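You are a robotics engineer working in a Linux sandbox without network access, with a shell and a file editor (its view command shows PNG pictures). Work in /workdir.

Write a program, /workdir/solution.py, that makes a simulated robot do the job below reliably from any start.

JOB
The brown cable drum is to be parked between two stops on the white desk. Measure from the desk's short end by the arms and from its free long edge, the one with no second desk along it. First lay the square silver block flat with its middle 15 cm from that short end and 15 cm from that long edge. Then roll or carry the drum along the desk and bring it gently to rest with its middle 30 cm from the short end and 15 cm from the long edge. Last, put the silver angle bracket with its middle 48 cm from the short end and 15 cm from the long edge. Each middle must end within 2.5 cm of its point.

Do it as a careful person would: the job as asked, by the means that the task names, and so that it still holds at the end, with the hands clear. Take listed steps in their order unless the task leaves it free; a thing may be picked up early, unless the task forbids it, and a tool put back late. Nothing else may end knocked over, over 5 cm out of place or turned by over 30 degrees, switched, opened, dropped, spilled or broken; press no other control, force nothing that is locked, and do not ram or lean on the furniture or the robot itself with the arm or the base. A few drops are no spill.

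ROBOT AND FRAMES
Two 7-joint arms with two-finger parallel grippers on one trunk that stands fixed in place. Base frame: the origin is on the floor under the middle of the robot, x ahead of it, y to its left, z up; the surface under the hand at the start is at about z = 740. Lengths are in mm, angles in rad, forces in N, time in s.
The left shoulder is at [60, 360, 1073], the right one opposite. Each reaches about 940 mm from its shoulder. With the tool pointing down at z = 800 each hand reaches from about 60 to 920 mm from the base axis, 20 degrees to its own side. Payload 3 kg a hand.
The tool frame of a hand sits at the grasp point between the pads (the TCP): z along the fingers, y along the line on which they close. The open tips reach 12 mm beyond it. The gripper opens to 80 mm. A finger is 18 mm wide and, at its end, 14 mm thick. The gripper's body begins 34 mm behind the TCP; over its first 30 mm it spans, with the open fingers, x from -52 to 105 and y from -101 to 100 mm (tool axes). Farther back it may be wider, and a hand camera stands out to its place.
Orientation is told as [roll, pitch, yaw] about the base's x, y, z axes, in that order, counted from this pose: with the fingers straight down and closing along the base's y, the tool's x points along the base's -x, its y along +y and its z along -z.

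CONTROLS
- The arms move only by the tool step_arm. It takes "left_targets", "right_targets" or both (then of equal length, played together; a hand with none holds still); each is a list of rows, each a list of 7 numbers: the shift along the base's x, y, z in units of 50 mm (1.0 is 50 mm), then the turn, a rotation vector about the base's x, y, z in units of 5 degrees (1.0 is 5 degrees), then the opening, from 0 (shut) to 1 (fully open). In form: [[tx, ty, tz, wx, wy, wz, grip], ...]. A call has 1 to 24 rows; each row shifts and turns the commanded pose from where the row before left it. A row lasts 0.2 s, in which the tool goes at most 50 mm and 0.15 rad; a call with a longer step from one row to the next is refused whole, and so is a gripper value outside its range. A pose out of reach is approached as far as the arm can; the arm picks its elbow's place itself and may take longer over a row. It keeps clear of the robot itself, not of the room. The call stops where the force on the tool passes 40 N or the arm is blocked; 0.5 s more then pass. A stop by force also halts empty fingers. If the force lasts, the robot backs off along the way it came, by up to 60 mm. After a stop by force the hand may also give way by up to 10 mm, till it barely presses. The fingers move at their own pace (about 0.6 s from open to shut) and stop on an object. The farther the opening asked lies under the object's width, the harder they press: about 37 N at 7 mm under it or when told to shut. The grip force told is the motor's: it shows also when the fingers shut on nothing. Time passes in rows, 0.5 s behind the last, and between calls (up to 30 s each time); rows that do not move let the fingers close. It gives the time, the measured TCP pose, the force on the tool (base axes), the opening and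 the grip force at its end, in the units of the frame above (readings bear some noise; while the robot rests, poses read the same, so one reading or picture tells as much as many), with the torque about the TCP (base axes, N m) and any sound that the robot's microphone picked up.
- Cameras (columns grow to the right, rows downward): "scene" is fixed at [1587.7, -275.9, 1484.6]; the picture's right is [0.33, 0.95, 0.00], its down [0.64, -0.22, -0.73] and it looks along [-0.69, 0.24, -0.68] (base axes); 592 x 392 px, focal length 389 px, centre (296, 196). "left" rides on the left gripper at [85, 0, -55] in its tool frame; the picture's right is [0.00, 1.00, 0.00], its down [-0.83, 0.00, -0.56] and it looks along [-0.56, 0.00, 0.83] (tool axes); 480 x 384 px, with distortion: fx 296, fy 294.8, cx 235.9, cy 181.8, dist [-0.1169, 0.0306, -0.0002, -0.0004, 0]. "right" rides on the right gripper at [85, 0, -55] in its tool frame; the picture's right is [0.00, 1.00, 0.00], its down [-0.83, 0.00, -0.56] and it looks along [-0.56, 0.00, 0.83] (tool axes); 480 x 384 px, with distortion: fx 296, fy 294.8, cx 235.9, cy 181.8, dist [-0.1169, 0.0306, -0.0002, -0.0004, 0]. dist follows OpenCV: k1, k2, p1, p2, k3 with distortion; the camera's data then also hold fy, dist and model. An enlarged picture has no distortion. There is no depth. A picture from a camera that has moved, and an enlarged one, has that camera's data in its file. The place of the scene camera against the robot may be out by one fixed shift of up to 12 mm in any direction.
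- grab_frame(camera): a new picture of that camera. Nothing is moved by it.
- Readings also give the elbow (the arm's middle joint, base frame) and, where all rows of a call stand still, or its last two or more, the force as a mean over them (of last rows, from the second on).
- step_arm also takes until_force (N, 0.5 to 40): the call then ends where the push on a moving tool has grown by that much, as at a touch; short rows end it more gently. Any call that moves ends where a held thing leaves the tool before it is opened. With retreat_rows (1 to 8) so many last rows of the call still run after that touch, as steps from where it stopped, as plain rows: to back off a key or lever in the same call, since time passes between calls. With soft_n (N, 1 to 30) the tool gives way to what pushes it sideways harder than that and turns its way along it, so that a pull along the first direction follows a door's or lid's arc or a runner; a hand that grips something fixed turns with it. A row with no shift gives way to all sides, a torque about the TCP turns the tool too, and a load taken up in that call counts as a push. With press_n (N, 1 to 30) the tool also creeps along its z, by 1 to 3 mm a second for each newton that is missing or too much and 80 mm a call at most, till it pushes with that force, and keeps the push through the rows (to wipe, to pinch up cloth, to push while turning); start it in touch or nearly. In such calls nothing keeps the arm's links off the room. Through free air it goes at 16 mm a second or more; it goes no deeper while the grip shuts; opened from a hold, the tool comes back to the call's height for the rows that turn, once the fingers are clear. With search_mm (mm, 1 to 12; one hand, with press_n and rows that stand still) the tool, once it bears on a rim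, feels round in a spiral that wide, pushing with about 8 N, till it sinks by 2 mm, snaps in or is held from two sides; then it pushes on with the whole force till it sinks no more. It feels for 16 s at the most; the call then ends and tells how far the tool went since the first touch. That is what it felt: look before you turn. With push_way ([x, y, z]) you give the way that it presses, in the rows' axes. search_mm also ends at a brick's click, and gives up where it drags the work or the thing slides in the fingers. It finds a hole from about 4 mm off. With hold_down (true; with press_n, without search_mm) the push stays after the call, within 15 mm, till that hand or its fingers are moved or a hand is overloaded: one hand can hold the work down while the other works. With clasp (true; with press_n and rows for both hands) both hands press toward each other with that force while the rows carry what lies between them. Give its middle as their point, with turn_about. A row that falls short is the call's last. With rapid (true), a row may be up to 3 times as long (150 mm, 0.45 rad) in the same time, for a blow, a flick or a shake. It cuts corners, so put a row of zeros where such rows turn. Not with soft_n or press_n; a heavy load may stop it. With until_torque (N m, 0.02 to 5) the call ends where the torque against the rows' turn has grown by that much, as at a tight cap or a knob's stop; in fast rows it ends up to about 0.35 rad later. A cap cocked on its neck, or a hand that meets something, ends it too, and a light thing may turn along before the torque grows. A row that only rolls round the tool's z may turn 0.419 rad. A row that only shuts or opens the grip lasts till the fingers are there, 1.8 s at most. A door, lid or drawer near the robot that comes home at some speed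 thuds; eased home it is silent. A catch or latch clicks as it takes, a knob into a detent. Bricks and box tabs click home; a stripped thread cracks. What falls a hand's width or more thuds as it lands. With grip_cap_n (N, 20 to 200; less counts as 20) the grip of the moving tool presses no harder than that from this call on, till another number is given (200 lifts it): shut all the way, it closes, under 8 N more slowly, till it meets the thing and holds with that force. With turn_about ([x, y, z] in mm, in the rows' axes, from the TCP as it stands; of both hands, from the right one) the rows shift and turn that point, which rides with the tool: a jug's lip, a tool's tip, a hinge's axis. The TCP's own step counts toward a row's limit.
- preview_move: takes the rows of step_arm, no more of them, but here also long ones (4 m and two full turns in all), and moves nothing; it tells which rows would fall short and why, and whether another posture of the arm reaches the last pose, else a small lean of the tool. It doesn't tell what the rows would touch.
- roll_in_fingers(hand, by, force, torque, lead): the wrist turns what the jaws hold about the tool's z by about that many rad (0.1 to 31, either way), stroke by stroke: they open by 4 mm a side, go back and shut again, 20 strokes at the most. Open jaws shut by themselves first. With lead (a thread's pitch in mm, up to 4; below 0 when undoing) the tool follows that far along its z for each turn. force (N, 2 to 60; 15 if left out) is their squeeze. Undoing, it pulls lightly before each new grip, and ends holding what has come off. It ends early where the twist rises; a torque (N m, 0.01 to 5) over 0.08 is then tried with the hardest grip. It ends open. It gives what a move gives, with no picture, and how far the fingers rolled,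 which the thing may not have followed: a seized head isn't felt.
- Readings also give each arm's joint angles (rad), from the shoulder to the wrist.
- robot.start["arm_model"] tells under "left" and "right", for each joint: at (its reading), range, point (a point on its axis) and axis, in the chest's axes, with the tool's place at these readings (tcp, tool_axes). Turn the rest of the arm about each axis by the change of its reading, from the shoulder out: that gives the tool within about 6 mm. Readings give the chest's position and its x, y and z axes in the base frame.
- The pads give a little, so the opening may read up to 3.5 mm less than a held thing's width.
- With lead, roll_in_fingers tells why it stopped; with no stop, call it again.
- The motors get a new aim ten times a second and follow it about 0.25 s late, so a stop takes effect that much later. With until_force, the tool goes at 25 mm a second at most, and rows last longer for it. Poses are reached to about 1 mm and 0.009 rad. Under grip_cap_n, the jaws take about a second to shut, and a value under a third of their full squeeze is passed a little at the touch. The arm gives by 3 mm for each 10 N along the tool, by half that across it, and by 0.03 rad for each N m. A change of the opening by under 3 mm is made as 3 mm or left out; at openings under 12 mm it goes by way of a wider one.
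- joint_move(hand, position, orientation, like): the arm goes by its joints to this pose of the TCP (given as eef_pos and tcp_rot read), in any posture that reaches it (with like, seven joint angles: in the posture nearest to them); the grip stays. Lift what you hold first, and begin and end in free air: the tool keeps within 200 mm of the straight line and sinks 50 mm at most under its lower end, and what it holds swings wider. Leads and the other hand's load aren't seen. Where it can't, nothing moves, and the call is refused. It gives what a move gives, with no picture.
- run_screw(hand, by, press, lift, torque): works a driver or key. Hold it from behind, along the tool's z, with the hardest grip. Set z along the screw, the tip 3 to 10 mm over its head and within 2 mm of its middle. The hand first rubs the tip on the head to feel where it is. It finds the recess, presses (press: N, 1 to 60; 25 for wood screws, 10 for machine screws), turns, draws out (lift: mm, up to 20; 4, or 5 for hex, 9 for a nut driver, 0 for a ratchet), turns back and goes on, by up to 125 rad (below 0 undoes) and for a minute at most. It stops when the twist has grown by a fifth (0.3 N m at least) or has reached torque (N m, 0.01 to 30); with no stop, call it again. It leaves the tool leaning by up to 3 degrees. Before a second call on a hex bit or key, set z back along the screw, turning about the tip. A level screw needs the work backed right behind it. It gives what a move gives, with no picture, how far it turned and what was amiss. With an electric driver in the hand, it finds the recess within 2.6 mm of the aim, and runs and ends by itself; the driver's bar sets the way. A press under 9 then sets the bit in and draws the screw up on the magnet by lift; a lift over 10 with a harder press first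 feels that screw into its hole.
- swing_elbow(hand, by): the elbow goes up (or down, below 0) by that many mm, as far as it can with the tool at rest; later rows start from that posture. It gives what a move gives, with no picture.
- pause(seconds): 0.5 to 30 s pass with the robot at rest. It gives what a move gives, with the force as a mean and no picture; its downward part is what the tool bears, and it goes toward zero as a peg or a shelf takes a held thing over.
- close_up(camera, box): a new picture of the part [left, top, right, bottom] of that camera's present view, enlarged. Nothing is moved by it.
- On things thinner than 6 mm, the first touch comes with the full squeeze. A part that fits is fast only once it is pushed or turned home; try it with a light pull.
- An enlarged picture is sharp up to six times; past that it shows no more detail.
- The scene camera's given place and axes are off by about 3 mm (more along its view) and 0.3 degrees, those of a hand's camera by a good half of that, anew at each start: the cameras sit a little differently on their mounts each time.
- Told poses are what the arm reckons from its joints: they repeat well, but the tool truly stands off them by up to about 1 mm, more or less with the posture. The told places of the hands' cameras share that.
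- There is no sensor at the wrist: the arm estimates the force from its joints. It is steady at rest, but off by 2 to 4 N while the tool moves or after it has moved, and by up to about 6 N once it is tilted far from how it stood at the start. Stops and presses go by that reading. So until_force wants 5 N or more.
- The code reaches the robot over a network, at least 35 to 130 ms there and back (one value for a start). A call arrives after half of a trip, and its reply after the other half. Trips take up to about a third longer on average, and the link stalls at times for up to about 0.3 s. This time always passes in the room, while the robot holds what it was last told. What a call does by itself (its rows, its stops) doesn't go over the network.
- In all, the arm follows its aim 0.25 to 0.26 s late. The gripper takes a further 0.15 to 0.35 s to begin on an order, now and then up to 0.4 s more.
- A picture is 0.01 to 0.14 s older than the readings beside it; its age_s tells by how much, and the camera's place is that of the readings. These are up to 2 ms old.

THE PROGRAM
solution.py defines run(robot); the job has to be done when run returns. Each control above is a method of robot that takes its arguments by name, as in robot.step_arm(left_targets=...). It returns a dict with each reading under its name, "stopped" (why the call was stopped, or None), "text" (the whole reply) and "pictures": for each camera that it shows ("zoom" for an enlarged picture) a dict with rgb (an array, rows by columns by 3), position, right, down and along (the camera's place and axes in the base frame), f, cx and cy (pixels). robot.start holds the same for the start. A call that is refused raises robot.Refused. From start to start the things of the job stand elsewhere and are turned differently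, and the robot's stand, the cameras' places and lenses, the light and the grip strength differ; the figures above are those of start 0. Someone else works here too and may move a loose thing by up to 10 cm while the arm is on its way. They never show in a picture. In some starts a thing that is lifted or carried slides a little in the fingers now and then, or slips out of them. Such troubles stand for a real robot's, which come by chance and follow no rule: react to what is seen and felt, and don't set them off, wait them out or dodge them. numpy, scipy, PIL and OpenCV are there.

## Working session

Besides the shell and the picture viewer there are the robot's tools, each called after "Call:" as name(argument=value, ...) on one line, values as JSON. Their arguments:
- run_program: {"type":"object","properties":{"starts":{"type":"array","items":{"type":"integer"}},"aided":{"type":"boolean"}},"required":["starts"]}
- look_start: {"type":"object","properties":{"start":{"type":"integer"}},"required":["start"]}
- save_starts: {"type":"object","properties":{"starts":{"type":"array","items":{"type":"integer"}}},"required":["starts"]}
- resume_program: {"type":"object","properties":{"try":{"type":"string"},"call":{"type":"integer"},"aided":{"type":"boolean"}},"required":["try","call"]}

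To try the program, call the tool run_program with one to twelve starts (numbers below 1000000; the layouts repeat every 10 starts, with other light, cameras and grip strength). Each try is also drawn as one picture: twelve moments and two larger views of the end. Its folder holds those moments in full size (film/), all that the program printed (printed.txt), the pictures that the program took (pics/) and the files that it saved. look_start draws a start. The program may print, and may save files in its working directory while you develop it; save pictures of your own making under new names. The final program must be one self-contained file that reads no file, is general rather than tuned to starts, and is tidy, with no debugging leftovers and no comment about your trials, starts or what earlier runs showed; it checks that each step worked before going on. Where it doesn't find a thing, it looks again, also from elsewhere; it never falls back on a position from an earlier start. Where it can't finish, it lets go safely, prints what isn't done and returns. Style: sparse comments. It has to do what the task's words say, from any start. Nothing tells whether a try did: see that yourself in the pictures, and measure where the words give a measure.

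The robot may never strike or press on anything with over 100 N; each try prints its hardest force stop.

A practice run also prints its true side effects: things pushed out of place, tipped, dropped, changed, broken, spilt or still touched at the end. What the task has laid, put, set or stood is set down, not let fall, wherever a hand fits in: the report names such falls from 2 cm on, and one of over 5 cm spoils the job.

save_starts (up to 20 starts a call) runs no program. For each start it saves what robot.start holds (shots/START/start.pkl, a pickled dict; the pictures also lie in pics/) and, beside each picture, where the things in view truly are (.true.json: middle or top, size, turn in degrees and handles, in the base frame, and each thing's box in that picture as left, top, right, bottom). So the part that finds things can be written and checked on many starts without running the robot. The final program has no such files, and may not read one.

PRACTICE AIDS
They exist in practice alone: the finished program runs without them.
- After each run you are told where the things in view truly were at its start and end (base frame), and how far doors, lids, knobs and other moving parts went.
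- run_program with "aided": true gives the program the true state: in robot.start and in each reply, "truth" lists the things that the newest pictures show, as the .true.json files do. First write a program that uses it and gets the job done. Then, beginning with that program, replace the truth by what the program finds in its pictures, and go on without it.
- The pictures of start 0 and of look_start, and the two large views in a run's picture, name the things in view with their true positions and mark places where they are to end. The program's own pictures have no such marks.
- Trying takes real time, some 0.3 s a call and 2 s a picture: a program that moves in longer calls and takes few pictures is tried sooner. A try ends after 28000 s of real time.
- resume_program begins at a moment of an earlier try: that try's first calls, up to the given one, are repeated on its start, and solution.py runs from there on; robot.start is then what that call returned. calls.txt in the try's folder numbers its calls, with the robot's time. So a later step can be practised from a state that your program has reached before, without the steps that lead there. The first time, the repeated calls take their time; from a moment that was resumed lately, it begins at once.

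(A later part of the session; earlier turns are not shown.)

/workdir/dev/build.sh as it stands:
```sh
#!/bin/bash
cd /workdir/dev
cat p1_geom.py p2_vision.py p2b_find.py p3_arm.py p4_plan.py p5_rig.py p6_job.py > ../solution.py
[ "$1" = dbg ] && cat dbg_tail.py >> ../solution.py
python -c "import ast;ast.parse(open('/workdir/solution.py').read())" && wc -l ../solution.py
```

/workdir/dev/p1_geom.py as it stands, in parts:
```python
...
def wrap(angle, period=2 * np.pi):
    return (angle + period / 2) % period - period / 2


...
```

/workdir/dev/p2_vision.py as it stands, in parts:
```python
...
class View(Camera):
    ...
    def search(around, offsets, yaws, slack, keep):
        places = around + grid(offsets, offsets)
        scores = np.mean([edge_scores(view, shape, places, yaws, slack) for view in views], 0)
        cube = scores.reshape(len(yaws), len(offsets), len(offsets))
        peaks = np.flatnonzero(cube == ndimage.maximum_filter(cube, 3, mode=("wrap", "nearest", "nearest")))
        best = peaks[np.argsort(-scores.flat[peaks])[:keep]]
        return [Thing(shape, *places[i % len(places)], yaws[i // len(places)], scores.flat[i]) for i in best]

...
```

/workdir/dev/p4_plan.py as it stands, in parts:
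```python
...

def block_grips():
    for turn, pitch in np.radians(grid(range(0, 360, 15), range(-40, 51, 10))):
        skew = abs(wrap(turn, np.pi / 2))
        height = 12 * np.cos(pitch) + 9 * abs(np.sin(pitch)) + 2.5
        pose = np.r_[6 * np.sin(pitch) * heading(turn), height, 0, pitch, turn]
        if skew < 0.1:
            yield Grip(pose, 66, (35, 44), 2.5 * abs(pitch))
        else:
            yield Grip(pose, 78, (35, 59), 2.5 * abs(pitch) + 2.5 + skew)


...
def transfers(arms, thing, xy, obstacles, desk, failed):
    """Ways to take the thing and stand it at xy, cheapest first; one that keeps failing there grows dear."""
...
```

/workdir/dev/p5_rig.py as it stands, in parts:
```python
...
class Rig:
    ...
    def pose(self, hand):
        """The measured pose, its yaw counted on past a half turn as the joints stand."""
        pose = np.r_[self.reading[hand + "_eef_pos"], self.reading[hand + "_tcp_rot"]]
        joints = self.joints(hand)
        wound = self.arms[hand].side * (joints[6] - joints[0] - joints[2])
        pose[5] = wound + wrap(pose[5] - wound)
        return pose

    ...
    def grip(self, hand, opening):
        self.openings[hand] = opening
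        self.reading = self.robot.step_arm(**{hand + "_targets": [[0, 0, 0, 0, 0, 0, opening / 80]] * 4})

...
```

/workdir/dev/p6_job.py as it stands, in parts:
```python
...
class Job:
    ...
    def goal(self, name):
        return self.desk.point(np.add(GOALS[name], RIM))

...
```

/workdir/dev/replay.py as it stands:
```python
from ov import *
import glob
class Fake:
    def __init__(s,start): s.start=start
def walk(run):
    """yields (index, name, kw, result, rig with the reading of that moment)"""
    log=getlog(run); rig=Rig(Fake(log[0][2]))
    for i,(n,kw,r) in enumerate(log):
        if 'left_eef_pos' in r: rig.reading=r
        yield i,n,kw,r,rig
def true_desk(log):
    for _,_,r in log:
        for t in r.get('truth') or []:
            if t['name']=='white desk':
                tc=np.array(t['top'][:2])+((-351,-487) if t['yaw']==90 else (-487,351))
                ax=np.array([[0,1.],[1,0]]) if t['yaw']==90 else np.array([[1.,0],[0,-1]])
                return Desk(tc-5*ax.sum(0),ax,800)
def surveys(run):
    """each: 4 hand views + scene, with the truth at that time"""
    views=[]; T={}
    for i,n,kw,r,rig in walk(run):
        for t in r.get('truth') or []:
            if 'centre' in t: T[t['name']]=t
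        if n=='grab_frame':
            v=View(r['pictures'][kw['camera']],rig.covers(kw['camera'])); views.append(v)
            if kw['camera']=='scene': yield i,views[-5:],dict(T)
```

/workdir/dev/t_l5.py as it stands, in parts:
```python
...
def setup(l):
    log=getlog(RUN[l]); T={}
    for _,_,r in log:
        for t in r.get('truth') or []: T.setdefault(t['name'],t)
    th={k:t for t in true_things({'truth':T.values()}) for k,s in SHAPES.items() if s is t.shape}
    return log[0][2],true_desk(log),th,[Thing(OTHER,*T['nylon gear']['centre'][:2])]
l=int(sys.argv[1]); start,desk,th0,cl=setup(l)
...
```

Call:
run_program(starts=[7000,7001,7002,7003,7004,7005,7006,7007,7008,7009,7015,7014])

```text
start 7000: the program ran to its end; ended at 120 s after 75 calls; force stops 0; side effects: none; picture: runs/035_start7000/film.png
truly, at the start (base frame, mm): motor mount block middle [622.0, -146.0, 748.0], turned -13.0 degrees; white desk top [900.0, 100.0, 740.0], turned 90.0 degrees; cable drum middle [707.0, 99.0, 838.0], turned 90.0 degrees; angle bracket middle [649.0, 286.0, 765.0], turned 135.0 degrees; nylon gear middle [950.0, -241.0, 747.0], turned 90.0 degrees
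truly, at the end (base frame, mm): motor mount block middle [695.0, -238.0, 748.0], turned 0.0 degrees; white desk top [900.0, 100.0, 740.0], turned 90.0 degrees; cable drum middle [692.0, -86.0, 838.0], turned 91.0 degrees; angle bracket middle [693.0, 90.0, 765.0], turned 90.0 degrees
The block stands 2 mm from its point.
The drum stands 1 mm from its point.
The bracket stands 1 mm from its point.
Done.

start 7001: the program ran to its end; ended at 126 s after 78 calls; force stops 0; side effects: none; picture: runs/035_start7001/film.png
truly, at the start (base frame, mm): motor mount block middle [693.0, -136.0, 748.0], turned -47.0 degrees; white desk top [900.0, 0.0, 740.0], turned 90.0 degrees; cable drum middle [725.0, 66.0, 838.0], turned 90.0 degrees; angle bracket middle [670.0, 335.0, 765.0], turned -46.0 degrees
truly, at the end (base frame, mm): motor mount block middle [691.0, -340.0, 748.0], turned -90.0 degrees; white desk top [900.0, 0.0, 740.0], turned 90.0 degrees; cable drum middle [688.0, -183.0, 838.0], turned 91.0 degrees; angle bracket middle [687.0, -14.0, 765.0], turned -89.0 degrees
The block stands 3 mm from its point.
The drum stands 7 mm from its point.
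The bracket stands 2 mm from its point.
Done.

start 7002: the program ran to its end; ended at 168 s after 96 calls; force stops 0; side effects: none; picture: runs/035_start7002/film.png
truly, at the start (base frame, mm): motor mount block middle [571.0, 15.0, 748.0], turned 46.0 degrees; white desk top [700.0, -250.0, 740.0], turned 0.0 degrees; cable drum middle [617.0, -363.0, 838.0], turned 0.0 degrees; angle bracket middle [861.0, -183.0, 765.0], turned -62.0 degrees; nylon gear middle [383.0, -300.0, 747.0], turned 0.0 degrees
truly, at the end (base frame, mm): motor mount block middle [364.0, -49.0, 748.0], turned 90.0 degrees; white desk top [700.0, -250.0, 740.0], turned 0.0 degrees; cable drum middle [515.0, -49.0, 838.0], turned 0.0 degrees; angle bracket middle [690.0, -47.0, 765.0], turned 73.0 degrees; nylon gear middle [383.0, -300.0, 747.0], turned 0.0 degrees
The block stands 2 mm from its point.
The drum stands 1 mm from its point.
The bracket stands 1 mm from its point.
Done.

start 7003: the program ran to its end; ended at 133 s after 82 calls; force stops 0; side effects: none; picture: runs/035_start7003/film.png
truly, at the start (base frame, mm): motor mount block middle [598.0, 86.0, 748.0], turned 60.0 degrees; white desk top [900.0, 0.0, 740.0], turned 90.0 degrees; cable drum middle [845.0, 146.0, 838.0], turned 90.0 degrees; angle bracket middle [690.0, 242.0, 765.0], turned 159.0 degrees; nylon gear middle [950.0, -113.0, 747.0], turned 90.0 degrees
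truly, at the end (base frame, mm): motor mount block middle [699.0, -335.0, 748.0], turned 90.0 degrees; white desk top [900.0, 0.0, 740.0], turned 90.0 degrees; cable drum middle [698.0, -184.0, 838.0], turned 90.0 degrees; angle bracket middle [697.0, -6.0, 765.0], turned 90.0 degrees
The block stands 1 mm from its point.
The drum stands 0 mm from its point.
The bracket stands 1 mm from its point.
Done.

start 7004: the program ran to its end; ended at 153 s after 85 calls; force stops 0; side effects: none; picture: runs/035_start7004/film.png
truly, at the start (base frame, mm): motor mount block middle [456.0, -18.0, 748.0], turned -159.0 degrees; white desk top [700.0, -200.0, 740.0], turned 0.0 degrees; cable drum middle [642.0, -28.0, 838.0], turned 0.0 degrees; angle bracket middle [779.0, 115.0, 765.0], turned 62.0 degrees; nylon gear middle [450.0, -185.0, 747.0], turned 0.0 degrees
truly, at the end (base frame, mm): motor mount block middle [363.0, -1.0, 748.0], turned 179.0 degrees; white desk top [700.0, -200.0, 740.0], turned 0.0 degrees; cable drum middle [511.0, -3.0, 838.0], turned 0.0 degrees; angle bracket middle [693.0, -2.0, 765.0], turned -180.0 degrees
The block stands 1 mm from its point.
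The drum stands 1 mm from its point.
The bracket stands 1 mm from its point.
Done.

start 7005: the program ran to its end; ended at 147 s after 86 calls; force stops 0; side effects: none; picture: runs/035_start7005/film.png
truly, at the start (base frame, mm): motor mount block middle [663.0, 18.0, 748.0], turned 129.0 degrees; white desk top [950.0, -50.0, 740.0], turned 90.0 degrees; cable drum middle [748.0, 18.0, 838.0], turned 90.0 degrees; angle bracket middle [698.0, 339.0, 765.0], turned -71.0 degrees
truly, at the end (base frame, mm): motor mount block middle [737.0, -382.0, 748.0], turned 61.0 degrees; white desk top [950.0, -50.0, 740.0], turned 90.0 degrees; cable drum middle [748.0, -237.0, 838.0], turned 90.0 degrees; angle bracket middle [748.0, -60.0, 765.0], turned -90.0 degrees
The block stands 9 mm from its point.
The drum stands 1 mm from its point.
The bracket stands 2 mm from its point.
Done.

start 7006: the program ran to its end; ended at 135 s after 86 calls; force stops 0; side effects: none; picture: runs/035_start7006/film.png
truly, at the start (base frame, mm): motor mount block middle [802.0, -78.0, 748.0], turned -56.0 degrees; white desk top [900.0, 0.0, 740.0], turned 90.0 degrees; cable drum middle [853.0, 101.0, 838.0], turned 90.0 degrees; angle bracket middle [747.0, 328.0, 765.0], turned -35.0 degrees
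truly, at the end (base frame, mm): motor mount block middle [696.0, -337.0, 748.0], turned -90.0 degrees; white desk top [900.0, 0.0, 740.0], turned 90.0 degrees; cable drum middle [694.0, -188.0, 838.0], turned 91.0 degrees; angle bracket middle [694.0, -11.0, 765.0], turned -90.0 degrees
The block stands 2 mm from its point.
The drum stands 1 mm from its point.
The bracket stands 2 mm from its point.
Done.

start 7007: the program ran to its end; ended at 123 s after 75 calls; force stops 0; side effects: none; picture: runs/035_start7007/film.png
truly, at the start (base frame, mm): motor mount block middle [688.0, -245.0, 748.0], turned 67.0 degrees; white desk top [900.0, 0.0, 740.0], turned 90.0 degrees; cable drum middle [779.0, -78.0, 838.0], turned 90.0 degrees; angle bracket middle [743.0, 400.0, 765.0], turned -51.0 degrees
truly, at the end (base frame, mm): motor mount block middle [696.0, -335.0, 748.0], turned 90.0 degrees; white desk top [900.0, 0.0, 740.0], turned 90.0 degrees; cable drum middle [697.0, -187.0, 840.0], turned 90.0 degrees; angle bracket middle [697.0, -12.0, 765.0], turned -90.0 degrees
The block stands 2 mm from its point.
The drum stands 1 mm from its point.
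The bracket stands 1 mm from its point.
Done.

start 7008: the program ran to its end; ended at 151 s after 87 calls; force stops 0; side effects: none; picture: runs/035_start7008/film.png
truly, at the start (base frame, mm): motor mount block middle [539.0, -56.0, 748.0], turned -100.0 degrees; white desk top [700.0, -200.0, 740.0], turned 0.0 degrees; cable drum middle [750.0, -64.0, 838.0], turned 0.0 degrees; angle bracket middle [756.0, 20.0, 765.0], turned 126.0 degrees; nylon gear middle [360.0, -250.0, 747.0], turned 0.0 degrees
truly, at the end (base frame, mm): motor mount block middle [361.0, 4.0, 748.0], turned -90.0 degrees; white desk top [700.0, -200.0, 740.0], turned 0.0 degrees; cable drum middle [516.0, 4.0, 840.0], turned 0.0 degrees; angle bracket middle [691.0, 6.0, 765.0], turned 30.0 degrees
The block stands 2 mm from its point.
The drum stands 2 mm from its point.
The bracket stands 2 mm from its point.
Done.

start 7009: the program ran to its end; ended at 282 s after 190 calls; force stops 0; side effects: none; picture: runs/035_start7009/film.png
truly, at the start (base frame, mm): motor mount block middle [580.0, -188.0, 748.0], turned -170.0 degrees; white desk top [700.0, -150.0, 740.0], turned 0.0 degrees; cable drum middle [828.0, -380.0, 838.0], turned 0.0 degrees; angle bracket middle [650.0, -109.0, 765.0], turned 64.0 degrees; nylon gear middle [450.0, -338.0, 747.0], turned 0.0 degrees
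truly, at the end (base frame, mm): motor mount block middle [362.0, 57.0, 748.0], turned -180.0 degrees; white desk top [700.0, -150.0, 740.0], turned 0.0 degrees; cable drum middle [513.0, 57.0, 838.0], turned 1.0 degrees; angle bracket middle [693.0, 57.0, 765.0], turned 61.0 degrees; nylon gear middle [450.0, -338.0, 747.0], turned 0.0 degrees
truly, parts that move: blue tool box lid turns from 0 (shut) to 100 (open) degrees: -0 at the start, -0 to -0 on the way, -0 at the end
Looking again: a move was stopped (stopped in row 8 (right hand): the held thing left the tool; the commanded pose is now the measured one).
Looking again: a move was stopped (stopped in row 11 (right hand): the held thing left the tool; the commanded pose is now the measured one).
The block stands 1 mm from its point.
Looking again: the drum has slid in the fingers.
The drum stands 1 mm from its point.
The bracket stands 1 mm from its point.
Done.

start 7015: the program ran to its end; ended at 188 s after 121 calls; force stops 0; side effects: none; picture: runs/035_start7015/film.png
truly, at the start (base frame, mm): motor mount block middle [663.0, 18.0, 748.0], turned 129.0 degrees; white desk top [950.0, -50.0, 740.0], turned 90.0 degrees; cable drum middle [748.0, 18.0, 838.0], turned 90.0 degrees; angle bracket middle [698.0, 339.0, 765.0], turned -71.0 degrees
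truly, at the end (base frame, mm): motor mount block middle [749.0, -390.0, 748.0], turned 90.0 degrees; white desk top [950.0, -50.0, 740.0], turned 90.0 degrees; cable drum middle [746.0, -239.0, 840.0], turned 90.0 degrees; angle bracket middle [748.0, -60.0, 765.0], turned -90.0 degrees
Looking again: a move was stopped (stopped in row 3 (right hand): the held thing left the tool; the commanded pose is now the measured one).
The block stands 3 mm from its point.
The drum stands 2 mm from its point.
The bracket stands 1 mm from its point.
Done.

start 7014: the program ran to its end; ended at 196 s after 111 calls; force stops 0; side effects: none; picture: runs/035_start7014/film.png
truly, at the start (base frame, mm): motor mount block middle [456.0, -18.0, 748.0], turned -159.0 degrees; white desk top [700.0, -200.0, 740.0], turned 0.0 degrees; cable drum middle [642.0, -28.0, 838.0], turned 0.0 degrees; angle bracket middle [779.0, 115.0, 765.0], turned 62.0 degrees; nylon gear middle [450.0, -185.0, 747.0], turned 0.0 degrees
truly, at the end (base frame, mm): motor mount block middle [364.0, 1.0, 748.0], turned 180.0 degrees; white desk top [700.0, -200.0, 740.0], turned 0.0 degrees; cable drum middle [514.0, 3.0, 840.0], turned 0.0 degrees; angle bracket middle [689.0, 1.0, 765.0], turned -180.0 degrees
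Looking again: a move was stopped (stopped in row 9 (left hand): the held thing left the tool; the commanded pose is now the measured one).
The block stands 2 mm from its point.
The drum stands 1 mm from its point.
The bracket stands 3 mm from its point.
Done.
```

Call:
run_program(starts=[902215,413386,285570,736641,124492,857723,369954,591105,648816,270037,983348,415569])

```text
start 902215: the program ran to its end; ended at 172 s after 99 calls; force stops 1, the hardest at 40 N; side effects: none; picture: runs/036_start902215/film.png
truly, at the start (base frame, mm): motor mount block middle [663.0, 18.0, 748.0], turned 129.0 degrees; white desk top [950.0, -50.0, 740.0], turned 90.0 degrees; cable drum middle [748.0, 18.0, 838.0], turned 90.0 degrees; angle bracket middle [698.0, 339.0, 765.0], turned -71.0 degrees
truly, at the end (base frame, mm): motor mount block middle [747.0, -391.0, 748.0], turned 90.0 degrees; white desk top [950.0, -50.0, 740.0], turned 90.0 degrees; cable drum middle [748.0, -236.0, 838.0], turned 90.0 degrees; angle bracket middle [748.0, -64.0, 765.0], turned -90.0 degrees
The block stands 13 mm from its point.
The block stands 3 mm from its point.
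The drum stands 2 mm from its point.
The bracket stands 1 mm from its point.
Done.

start 413386: the program ran to its end; ended at 140 s after 87 calls; force stops 0; side effects: none; picture: runs/036_start413386/film.png
truly, at the start (base frame, mm): motor mount block middle [802.0, -78.0, 748.0], turned -56.0 degrees; white desk top [900.0, 0.0, 740.0], turned 90.0 degrees; cable drum middle [853.0, 101.0, 838.0], turned 90.0 degrees; angle bracket middle [747.0, 328.0, 765.0], turned -35.0 degrees
truly, at the end (base frame, mm): motor mount block middle [698.0, -338.0, 748.0], turned -90.0 degrees; white desk top [900.0, 0.0, 740.0], turned 90.0 degrees; cable drum middle [699.0, -190.0, 838.0], turned 90.0 degrees; angle bracket middle [699.0, -9.0, 765.0], turned -90.0 degrees
The block stands 1 mm from its point.
The drum stands 2 mm from its point.
The bracket stands 1 mm from its point.
Done.

start 285570: the program ran to its end; ended at 147 s after 98 calls; force stops 0; side effects: none; picture: runs/036_start285570/film.png
truly, at the start (base frame, mm): motor mount block middle [622.0, -146.0, 748.0], turned -13.0 degrees; white desk top [900.0, 100.0, 740.0], turned 90.0 degrees; cable drum middle [707.0, 99.0, 838.0], turned 90.0 degrees; angle bracket middle [649.0, 286.0, 765.0], turned 135.0 degrees; nylon gear middle [950.0, -241.0, 747.0], turned 90.0 degrees
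truly, at the end (base frame, mm): motor mount block middle [696.0, -238.0, 748.0], turned 0.0 degrees; white desk top [900.0, 100.0, 740.0], turned 90.0 degrees; cable drum middle [696.0, -87.0, 838.0], turned 90.0 degrees; angle bracket middle [695.0, 95.0, 765.0], turned 90.0 degrees
Looking again: the block is no longer where it was.
The block stands 2 mm from its point.
The drum stands 1 mm from its point.
The bracket stands 2 mm from its point.
Done.

start 736641: the program ran to its end; ended at 125 s after 78 calls; force stops 0; side effects: none; picture: runs/036_start736641/film.png
truly, at the start (base frame, mm): motor mount block middle [693.0, -136.0, 748.0], turned -47.0 degrees; white desk top [900.0, 0.0, 740.0], turned 90.0 degrees; cable drum middle [725.0, 66.0, 838.0], turned 90.0 degrees; angle bracket middle [670.0, 335.0, 765.0], turned -46.0 degrees
truly, at the end (base frame, mm): motor mount block middle [699.0, -334.0, 748.0], turned -90.0 degrees; white desk top [900.0, 0.0, 740.0], turned 90.0 degrees; cable drum middle [697.0, -183.0, 838.0], turned 90.0 degrees; angle bracket middle [695.0, -3.0, 765.0], turned -90.0 degrees
The block stands 0 mm from its point.
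The drum stands 1 mm from its point.
The bracket stands 1 mm from its point.
Done.

start 124492: the program ran to its end; ended at 260 s after 173 calls; force stops 0; side effects: none; picture: runs/036_start124492/film.png
truly, at the start (base frame, mm): motor mount block middle [571.0, 15.0, 748.0], turned 46.0 degrees; white desk top [700.0, -250.0, 740.0], turned 0.0 degrees; cable drum middle [617.0, -363.0, 838.0], turned 0.0 degrees; angle bracket middle [861.0, -183.0, 765.0], turned -62.0 degrees; nylon gear middle [383.0, -300.0, 747.0], turned 0.0 degrees
truly, at the end (base frame, mm): motor mount block middle [363.0, -49.0, 748.0], turned 90.0 degrees; white desk top [700.0, -250.0, 740.0], turned 0.0 degrees; cable drum middle [514.0, -49.0, 838.0], turned -1.0 degrees; angle bracket middle [690.0, -49.0, 765.0], turned 71.0 degrees; nylon gear middle [383.0, -300.0, 747.0], turned 0.0 degrees
The block stands 1 mm from its point.
Looking again: the drum has slid in the fingers.
Looking again: the drum has slid in the fingers.
The drum stands 1 mm from its point.
The bracket stands 2 mm from its point.
Done.

start 857723: the program ran to its end; ended at 148 s after 87 calls; force stops 0; side effects: none; picture: runs/036_start857723/film.png
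truly, at the start (base frame, mm): motor mount block middle [598.0, 86.0, 748.0], turned 60.0 degrees; white desk top [900.0, 0.0, 740.0], turned 90.0 degrees; cable drum middle [845.0, 146.0, 838.0], turned 90.0 degrees; angle bracket middle [690.0, 242.0, 765.0], turned 159.0 degrees
truly, at the end (base frame, mm): motor mount block middle [697.0, -334.0, 748.0], turned 91.0 degrees; white desk top [900.0, 0.0, 740.0], turned 90.0 degrees; cable drum middle [699.0, -182.0, 838.0], turned 90.0 degrees; angle bracket middle [697.0, -5.0, 765.0], turned 91.0 degrees
The block stands 1 mm from its point.
The drum stands 2 mm from its point.
The bracket stands 1 mm from its point.
Done.

start 369954: the program ran to its end; ended at 147 s after 83 calls; force stops 0; side effects: none; picture: runs/036_start369954/film.png
truly, at the start (base frame, mm): motor mount block middle [456.0, -18.0, 748.0], turned -159.0 degrees; white desk top [700.0, -200.0, 740.0], turned 0.0 degrees; cable drum middle [642.0, -28.0, 838.0], turned 0.0 degrees; angle bracket middle [779.0, 115.0, 765.0], turned 62.0 degrees; nylon gear middle [450.0, -185.0, 747.0], turned 0.0 degrees
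truly, at the end (base frame, mm): motor mount block middle [359.0, 4.0, 748.0], turned 180.0 degrees; white desk top [700.0, -200.0, 740.0], turned 0.0 degrees; cable drum middle [514.0, 4.0, 838.0], turned 0.0 degrees; angle bracket middle [690.0, 4.0, 765.0], turned 180.0 degrees
The block stands 1 mm from its point.
The drum stands 2 mm from its point.
The bracket stands 2 mm from its point.
Done.

start 591105: the program ran to its end; ended at 174 s after 114 calls; force stops 0; side effects: none; picture: runs/036_start591105/film.png
truly, at the start (base frame, mm): motor mount block middle [663.0, 18.0, 748.0], turned 129.0 degrees; white desk top [950.0, -50.0, 740.0], turned 90.0 degrees; cable drum middle [748.0, 18.0, 838.0], turned 90.0 degrees; angle bracket middle [698.0, 339.0, 765.0], turned -71.0 degrees
truly, at the end (base frame, mm): motor mount block middle [748.0, -385.0, 748.0], turned 90.0 degrees; white desk top [950.0, -50.0, 740.0], turned 90.0 degrees; cable drum middle [749.0, -236.0, 838.0], turned 90.0 degrees; angle bracket middle [750.0, -60.0, 765.0], turned -90.0 degrees
Looking again: a move was stopped (stopped in row 13 (right hand): the held thing left the tool; the commanded pose is now the measured one).
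The block stands 2 mm from its point.
The drum stands 1 mm from its point.
The bracket stands 2 mm from its point.
Done.

start 648816: the program ran to its end; ended at 258 s after 179 calls; force stops 0; side effects: none; picture: runs/036_start648816/film.png
truly, at the start (base frame, mm): motor mount block middle [802.0, -78.0, 748.0], turned -56.0 degrees; white desk top [900.0, 0.0, 740.0], turned 90.0 degrees; cable drum middle [853.0, 101.0, 838.0], turned 90.0 degrees; angle bracket middle [747.0, 328.0, 765.0], turned -35.0 degrees
truly, at the end (base frame, mm): motor mount block middle [695.0, -338.0, 748.0], turned -90.0 degrees; white desk top [900.0, 0.0, 740.0], turned 90.0 degrees; cable drum middle [694.0, -189.0, 838.0], turned 91.0 degrees; angle bracket middle [694.0, -6.0, 765.0], turned -90.0 degrees
The block stands 1 mm from its point.
Looking again: the drum has slid in the fingers.
Looking again: the drum has slid in the fingers.
Looking again: the drum has slid in the fingers.
The drum stands 1 mm from its point.
The bracket stands 1 mm from its point.
Done.

start 270037: the program ran to its end; ended at 125 s after 75 calls; force stops 0; side effects: none; picture: runs/036_start270037/film.png
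truly, at the start (base frame, mm): motor mount block middle [688.0, -245.0, 748.0], turned 67.0 degrees; white desk top [900.0, 0.0, 740.0], turned 90.0 degrees; cable drum middle [779.0, -78.0, 838.0], turned 90.0 degrees; angle bracket middle [743.0, 400.0, 765.0], turned -51.0 degrees
truly, at the end (base frame, mm): motor mount block middle [697.0, -339.0, 748.0], turned 90.0 degrees; white desk top [900.0, 0.0, 740.0], turned 90.0 degrees; cable drum middle [697.0, -191.0, 838.0], turned 91.0 degrees; angle bracket middle [696.0, -9.0, 765.0], turned -89.0 degrees
The block stands 1 mm from its point.
The drum stands 4 mm from its point.
The bracket stands 2 mm from its point.
Done.

start 983348: the program ran to its end; ended at 147 s after 90 calls; force stops 0; side effects: none; picture: runs/036_start983348/film.png
truly, at the start (base frame, mm): motor mount block middle [539.0, -56.0, 748.0], turned -100.0 degrees; white desk top [700.0, -200.0, 740.0], turned 0.0 degrees; cable drum middle [750.0, -64.0, 838.0], turned 0.0 degrees; angle bracket middle [756.0, 20.0, 765.0], turned 126.0 degrees; nylon gear middle [360.0, -250.0, 747.0], turned 0.0 degrees
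truly, at the end (base frame, mm): motor mount block middle [360.0, 2.0, 748.0], turned -91.0 degrees; white desk top [700.0, -200.0, 740.0], turned 0.0 degrees; cable drum middle [517.0, 0.0, 838.0], turned -1.0 degrees; angle bracket middle [695.0, 2.0, 765.0], turned 30.0 degrees
The block stands 3 mm from its point.
The drum stands 1 mm from its point.
The bracket stands 3 mm from its point.
Done.

start 415569: the program ran to its end; ended at 158 s after 108 calls; force stops 0; side effects: none; picture: runs/036_start415569/film.png
truly, at the start (base frame, mm): motor mount block middle [580.0, -188.0, 748.0], turned -170.0 degrees; white desk top [700.0, -150.0, 740.0], turned 0.0 degrees; cable drum middle [828.0, -380.0, 838.0], turned 0.0 degrees; angle bracket middle [650.0, -109.0, 765.0], turned 64.0 degrees; nylon gear middle [450.0, -338.0, 747.0], turned 0.0 degrees
truly, at the end (base frame, mm): motor mount block middle [363.0, 57.0, 748.0], turned 180.0 degrees; white desk top [700.0, -150.0, 740.0], turned 0.0 degrees; cable drum middle [514.0, 56.0, 838.0], turned 0.0 degrees; angle bracket middle [695.0, 54.0, 765.0], turned 62.0 degrees; nylon gear middle [450.0, -338.0, 747.0], turned 0.0 degrees
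Looking again: the block is no longer where it was.
The block stands 1 mm from its point.
The drum stands 2 mm from its point.
The bracket stands 1 mm from its point.
Done.
```

```bash
cd /workdir/runs/036_start902215; sed -n 15,62p calls.txt | tr '\n' ';'; ls film; ls pics | grep png | tr '\n' ' '
```

```text
15 12.4 s close_up;16 12.5 s close_up;17 16.6 s step_arm;18 19.4 s step_arm;19 19.5 s close_up;20 23.5 s step_arm;21 26.3 s step_arm;22 26.4 s grab_frame;23 34.7 s step_arm;24 34.8 s close_up;25 35.0 s close_up;26 38.0 s step_arm;27 38.1 s close_up;28 39.2 s step_arm;29 42.2 s step_arm;30 44.2 s step_arm;31 45.6 s step_arm;32 48.8 s step_arm;33 52.0 s step_arm;34 55.8 s step_arm;35 58.9 s step_arm;36 61.1 s step_arm;37 62.9 s step_arm;38 63.0 s close_up;39 65.8 s step_arm;40 67.5 s step_arm;41 67.6 s close_up;42 69.7 s step_arm;43 69.9 s close_up;44 71.0 s step_arm;45 73.9 s step_arm;46 75.7 s step_arm;47 76.9 s step_arm;48 80.9 s step_arm;49 83.9 s step_arm;50 85.5 s step_arm;51 87.3 s step_arm;52 87.4 s close_up;53 90.0 s step_arm;54 94.4 s step_arm;55 94.5 s grab_frame;56 94.8 s close_up;57 96.5 s step_arm;58 97.5 s step_arm;59 100.4 s step_arm;60 102.2 s step_arm;61 102.3 s grab_frame;62 103.5 s step_arm;00_0s.png
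01_7s.png
02_23s.png
03_42s.png
04_56s.png
05_67s.png
06_87s.png
07_100s.png
08_114s.png
09_127s.png
10_154s.png
11_172s.png
000_left.png 000_right.png 000_scene.png 003_left.png 004_right.png 007_left.png 008_right.png 009_scene.png 010_zoom.png 011_zoom.png 012_zoom.png 013_zoom.png 014_zoom.png 015_zoom.png 017_zoom.png 018_zoom.png 022_zoom.png 026_right.png 029_zoom.png 030_zoom.png 032_zoom.png 047_zoom.png 051_zoom.png 053_zoom.png 065_zoom.png 069_right.png 070_zoom.png 076_right.png 078_right.png 081_right.png 083_right.png 085_right.png 094_right.png 098_zoom.png 100_left.png 113_left.png 114_left.png 119_zoom.png 121_zoom.png 
```

View /workdir/runs/036_start902215/film.png

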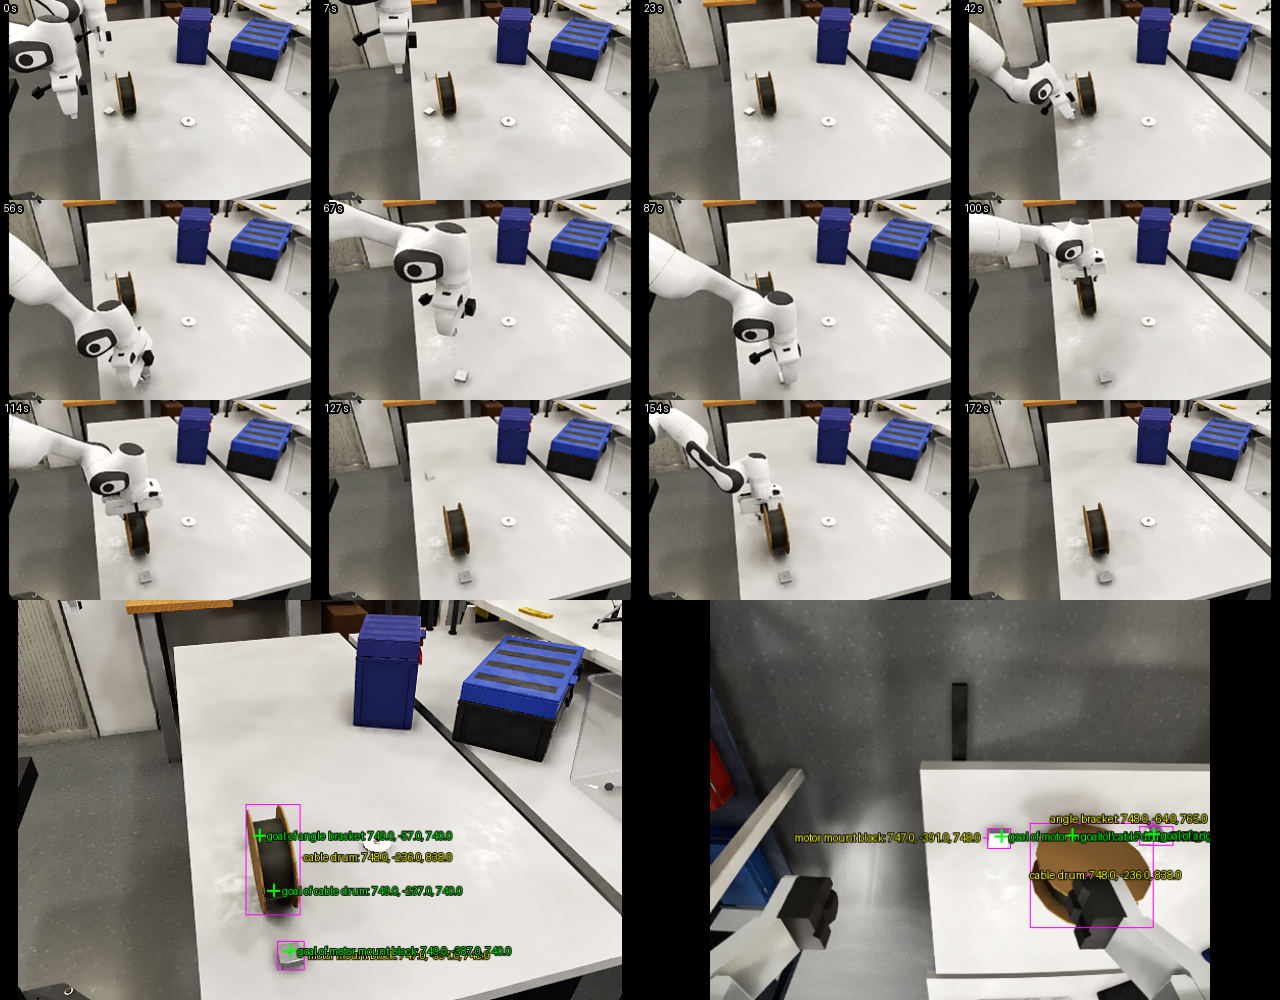

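```bash
cd /workdir; cp solution.py dev/solution_v35.py; cat > solution.py <<'E'
def run(robot):
    s = robot.start
    print({k: s[k] for k in s if k.startswith("right_") or k in ("stopped", "clock")})
    print([ (t["name"], t.get("centre"), t.get("yaw"), t.get("tilt"), t.get("foot_top_z")) for t in s.get("truth") or [] if "block" in t["name"]])
E
```

```text
(no output)
```

Call:
resume_program(try="036_start902215", call=34, aided=true)

```text
start 902215: the program ran to its end; ended at 56 s after 0 calls; force stops 0; side effects: g billet1 is still touched; picture: runs/037_start902215/film.png
truly, at the start (base frame, mm): motor mount block middle [663.0, 18.0, 748.0], turned 129.0 degrees; white desk top [950.0, -50.0, 740.0], turned 90.0 degrees; cable drum middle [748.0, 18.0, 838.0], turned 90.0 degrees; angle bracket middle [698.0, 339.0, 765.0], turned -71.0 degrees
truly, at the end (base frame, mm): motor mount block middle [745.0, -389.0, 772.0], turned 89.0 degrees; white desk top [950.0, -50.0, 740.0], turned 90.0 degrees; cable drum middle [748.0, 18.0, 838.0], turned 90.0 degrees; angle bracket middle [698.0, 339.0, 765.0], turned -71.0 degrees; nylon gear middle [1000.0, -146.0, 747.0], turned 90.0 degrees
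{'stopped': None, 'clock': 55.8, 'right_eef_pos': [746.2, -389.6, 781.6], 'right_tcp_rot': [0.002, -0.351, -0.524], 'right_wrist_force': [-0.6, 0.8, -1.2], 'right_torque': [-0.1, -0.09, 0.06], 'right_gripper_width': 53.3, 'right_grasp_force': 29.0, 'right_joint angles': [0.192, 0.782, -0.237, 1.855, -0.089, 0.222, 0.656], 'right_elbow': [338.0, -326.1, 1241.0]}
[('motor mount block', [745.0, -389.0, 772.0], 89.0, 0, [764.0, 780.0])]
```

Call:
resume_program(try="036_start902215", call=35, aided=true)

```text
start 902215: the program ran to its end; ended at 59 s after 0 calls; force stops 1, the hardest at 40 N; side effects: g billet1 is still touched; picture: runs/038_start902215/film.png
truly, at the start (base frame, mm): motor mount block middle [663.0, 18.0, 748.0], turned 129.0 degrees; white desk top [950.0, -50.0, 740.0], turned 90.0 degrees; cable drum middle [748.0, 18.0, 838.0], turned 90.0 degrees; angle bracket middle [698.0, 339.0, 765.0], turned -71.0 degrees
truly, at the end (base frame, mm): motor mount block middle [736.0, -383.0, 748.0], turned 61.0 degrees; white desk top [950.0, -50.0, 740.0], turned 90.0 degrees; cable drum middle [748.0, 18.0, 838.0], turned 90.0 degrees; angle bracket middle [698.0, 339.0, 765.0], turned -71.0 degrees; nylon gear middle [1000.0, -146.0, 747.0], turned 90.0 degrees
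{'stopped': 'stopped in row 13 (right hand): the force on the tool passed its limit at 40 N (the readings are from after the stop); the commanded pose is now the measured one', 'clock': 58.9, 'right_eef_pos': [747.3, -388.8, 755.1], 'right_tcp_rot': [-0.002, -0.347, -0.524], 'right_wrist_force': [-1.0, 0.0, -0.5], 'right_torque': [-0.11, -0.03, -0.07], 'right_gripper_width': 39.5, 'right_grasp_force': 29.1, 'right_joint angles': [0.188, 0.848, -0.232, 1.82, -0.084, 0.197, 0.661], 'right_elbow': [348.0, -324.1, 1222.0]}
[('motor mount block', [736.0, -383.0, 748.0], 61.0, 0, [740.0, 756.0])]
```

Call:
resume_program(try="036_start902215", call=36, aided=true)

```text
start 902215: the program ran to its end; ended at 61 s after 0 calls; force stops 1, the hardest at 40 N; side effects: none; picture: runs/039_start902215/film.png
truly, at the start (base frame, mm): motor mount block middle [663.0, 18.0, 748.0], turned 129.0 degrees; white desk top [950.0, -50.0, 740.0], turned 90.0 degrees; cable drum middle [748.0, 18.0, 838.0], turned 90.0 degrees; angle bracket middle [698.0, 339.0, 765.0], turned -71.0 degrees
truly, at the end (base frame, mm): motor mount block middle [736.0, -383.0, 748.0], turned 61.0 degrees; white desk top [950.0, -50.0, 740.0], turned 90.0 degrees; cable drum middle [748.0, 18.0, 838.0], turned 90.0 degrees; angle bracket middle [698.0, 339.0, 765.0], turned -71.0 degrees; nylon gear middle [1000.0, -146.0, 747.0], turned 90.0 degrees
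{'stopped': None, 'clock': 61.1, 'right_eef_pos': [747.2, -388.7, 755.0], 'right_tcp_rot': [-0.002, -0.347, -0.524], 'right_wrist_force': [-1.1, 0.0, -2.2], 'right_mean force': [-1.13, -0.15, -1.92], 'right_torque': [-0.13, -0.07, -0.06], 'right_gripper_width': 77.5, 'right_grasp_force': 0.0, 'right_joint angles': [0.19, 0.846, -0.232, 1.82, -0.084, 0.195, 0.661], 'right_elbow': [348.0, -324.0, 1222.1]}
[('motor mount block', [736.0, -383.0, 748.0], 61.0, 0, [740.0, 756.0])]
```

```bash
cd /workdir/dev; ./build.sh; cmp ../solution.py solution_v35.py && echo restored
```

```text
1313 ../solution.py
restored
```

```bash
cd /workdir; python - <<'E'
import glob,re,ast,numpy as np
for f in sorted(glob.glob('runs/*/notes.txt')):
    if int(f[5:8])<12: continue
    L=open(f).read().split('\n')
    idx=[i for i,l in enumerate(L) if l.startswith('  PLAN')]+[len(L)]
    for a,b in zip(idx,idx[1:]):
        m=re.match(r'  PLAN block (\w+) open=78 pick=(\[.*?\]) (\[.*?\])',L[a])
        if not m: continue
        rot=ast.literal_eval(m[3]); seg=L[a+1:b]
        cut=[i for i,l in enumerate(seg) if l.startswith('>>>')]
        seg=seg[:cut[0]+1] if cut else seg
        fits=[re.search(r'yaw=(-?\d+) score',l) for l in seg if 'fit motor' in l]
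        ws=[(g[1]) for l in seg if (g:=re.search(r' w=([\d.]+) g=([\d.]+)',l)) and float(g[2])>10]
        if not ws: continue
        sk=abs((rot[2]-int(fits[0][1])+45)%90-45) if fits else None
        print(f[5:-10],'pitch',rot[1],'skew',sk,ws,seg[-1][4:50])
E
cd dev; cat > t_sk.py <<'E'
from t_l5s import *
E
sed -n '1,/^    return log\[0\]\[2\]/p' t_l5.py > t_l5s.py; cat >> t_sk.py <<'E'
start,desk,th,cl=setup(5); job=Job(Fake(start)); arms=list(job.rig.arms.values()); job.desk=desk
obs=[th['drum'],th['bracket']]+cl
for dx in (-3,0,3):
  b=replace(th['block'],x=th['block'].x+dx)
  for p in transfers(arms,b,job.goal('block'),obs,desk,[]):
    print(dx,p.arm.hand,np.degrees(p.pick[3:]).round(),'skew',round(abs(np.degrees(wrap(p.grip.pose[5],np.pi/2)))),np.degrees(p.place[3:]).round(),round(p.cost,2),round(p.grip.cost,2))
E
python t_sk.py
```

```text
016_start65 pitch -20.0 skew 30.0 ['53.6', '53.6', '53.6', '53.6', '53.6', '53.6'] The block stands 2 mm from its point.
017_start75 pitch -20.0 skew 30.0 ['53.6', '53.6', '53.6', '53.6', '53.6', '53.6', '53.6'] The block stands 2 mm from its point.
018_start85 pitch -20.0 skew 30.0 ['53.5', '53.5', '53.5', '53.2', '53.2', '39.4'] The block stands 3 mm from its point.
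020_start95 pitch -20.0 skew 28.0 ['54.2', '54.2', '54.2', '54.2', '54.2', '54.2'] The block stands 2 mm from its point.
021_start105 pitch -20.0 skew 28.0 ['52.8'] Looking again: a move was stopped (stopped in 
024_start2005 pitch -20.0 skew 28.0 ['53.1'] Looking again: a move was stopped (stopped in 
024_start2005 pitch -20.0 skew 28.0 ['53.6', '53.6', '53.6', '53.6', '53.6', '53.6'] The block stands 2 mm from its point.
025_start233335 pitch -20.0 skew 30.0 ['53.3', '53.3'] Looking again: a move was stopped (stopped in 
025_start233335 pitch -20.0 skew 30.0 ['53.3', '53.3', '0.0'] Looking again: a move was stopped (stopped in 
025_start233335 pitch -20.0 skew 30.0 ['53.3', '53.3', '53.3', '53.3', '53.3'] The block stands 1 mm from its point.
026_start112355 pitch -20.0 skew 30.0 ['53.6', '53.6', '53.6', '53.6', '53.6', '53.6'] The block stands 2 mm from its point.
026_start61805 pitch -20.0 skew 27.0 ['53.8', '53.8', '53.8', '53.8', '53.8', '53.8'] The block stands 1 mm from its point.
027_start3005 pitch -20.0 skew 28.0 ['53.0', '53.0', '53.0', '53.0', '53.0', '53.0'] The block stands 1 mm from its point.
029_start4002 pitch 40.0 skew 15.0 ['39.4', '39.4', '39.4', '39.4', '39.4'] The block stands 1 mm from its point.
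029_start4011 pitch 40.0 skew 15.0 ['39.6', '39.6', '39.6', '39.6', '39.6'] The block stands 1 mm from its point.
029_start4013 pitch 40.0 skew 15.0 ['39.7', '39.7', '39.7', '39.7', '39.7', '39.7'] The block stands 2 mm from its point.
029_start4016 pitch 40.0 skew 30.0 ['53.3', '53.3', '53.3', '53.3', '53.3'] The block stands 2 mm from its point.
029_start4017 pitch 40.0 skew 15.0 ['39.5', '39.5', '39.5', '39.5'] The block stands 6 mm from its point.
029_start4018 pitch 40.0 skew 16.0 ['39.5', '39.5', '39.5', '39.5'] The block stands 4 mm from its point.
029_start4019 pitch 40.0 skew 16.0 ['39.5', '0.0'] Looking again: a move was stopped (stopped in 
029_start4019 pitch 40.0 skew 15.0 ['39.5', '39.5', '39.5', '39.5', '39.5'] The block stands 4 mm from its point.
030_start4002 pitch 40.0 skew 14.0 ['39.4', '39.4', '39.4', '39.4', '39.4'] The block stands 1 mm from its point.
030_start4021 pitch 40.0 skew 15.0 ['39.3', '39.3', '39.3', '39.3', '39.3'] The block stands 4 mm from its point.
030_start4022 pitch 40.0 skew 14.0 ['39.5'] Looking again: a move was stopped (stopped in 
030_start4022 pitch 40.0 skew 15.0 ['39.5', '0.0'] Looking again: a move was stopped (stopped in 
030_start4022 pitch 40.0 skew 15.0 ['39.8', '39.8', '39.8', '39.8', '39.8'] The block stands 2 mm from its point.
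030_start4024 pitch 40.0 skew 15.0 ['39.3', '39.3', '39.3', '39.3'] The block stands 5 mm from its point.
030_start4028 pitch 40.0 skew 17.0 ['39.5', '39.5', '39.5', '39.5'] The block stands 3 mm from its point.
031_start4045 pitch -20.0 skew 28.0 ['53.5', '53.5', '53.5', '53.5', '53.5', '53.5'] The block stands 1 mm from its point.
034_start158845 pitch -20.0 skew 28.0 ['53.4', '53.4', '53.4', '53.4', '53.4', '53.4'] The block stands 2 mm from its point.
-3 right [  0. -20.   9.] skew 30 [  0. -20. -30.] 6.68 3.9
-3 right [  0. -20.  -6.] skew 45 [  0. -20. -45.] 6.75 4.16
0 right [  0. -20.   9.] skew 30 [  0. -20. -30.] 7.06 3.9
0 right [  0. -20.  -6.] skew 45 [  0. -20. -45.] 7.11 4.16
3 right [  0. -20.   9.] skew 30 [  0. -20. -30.] 7.48 3.9
3 right [  0. -20.  -6.] skew 45 [  0. -20. -45.] 7.51 4.16
```

```bash
cd /workdir/dev; rm -rf bak36; mkdir bak36; cp p*.py ../solution.py bak36/; python - <<'E'
s=open('p4_plan.py').read()
old="""def block_grips():
    for turn"""
new='''def block_grips():
    """By two sides or, where the hand does not fit so, across the corners: steadiest on the diagonal."""
    for turn'''
assert old in s; s=s.replace(old,new)
old="2.5 * abs(pitch) + 2.5 + skew)"
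assert old in s; s=s.replace(old,"2.5 * abs(pitch) + (2.7 if skew > 0.7 else 3.3))")
open('p4_plan.py','w').write(s)
E
./build.sh; python t_sk.py; ./build.sh dbg
```

```text
1314 ../solution.py
-3 right [  0. -20.  -6.] skew 45 [  0. -20. -45.] 6.17 3.57
-3 right [  0. -20.   9.] skew 30 [  0. -20. -30.] 6.95 4.17
0 right [  0. -20.  -6.] skew 45 [  0. -20. -45.] 6.52 3.57
0 right [  0. -20.   9.] skew 30 [  0. -20. -30.] 7.33 4.17
3 right [  0. -20.  -6.] skew 45 [  0. -20. -45.] 6.92 3.57
3 right [  0. -20.   9.] skew 30 [  0. -20. -30.] 7.76 4.17
1371 ../solution.py
```

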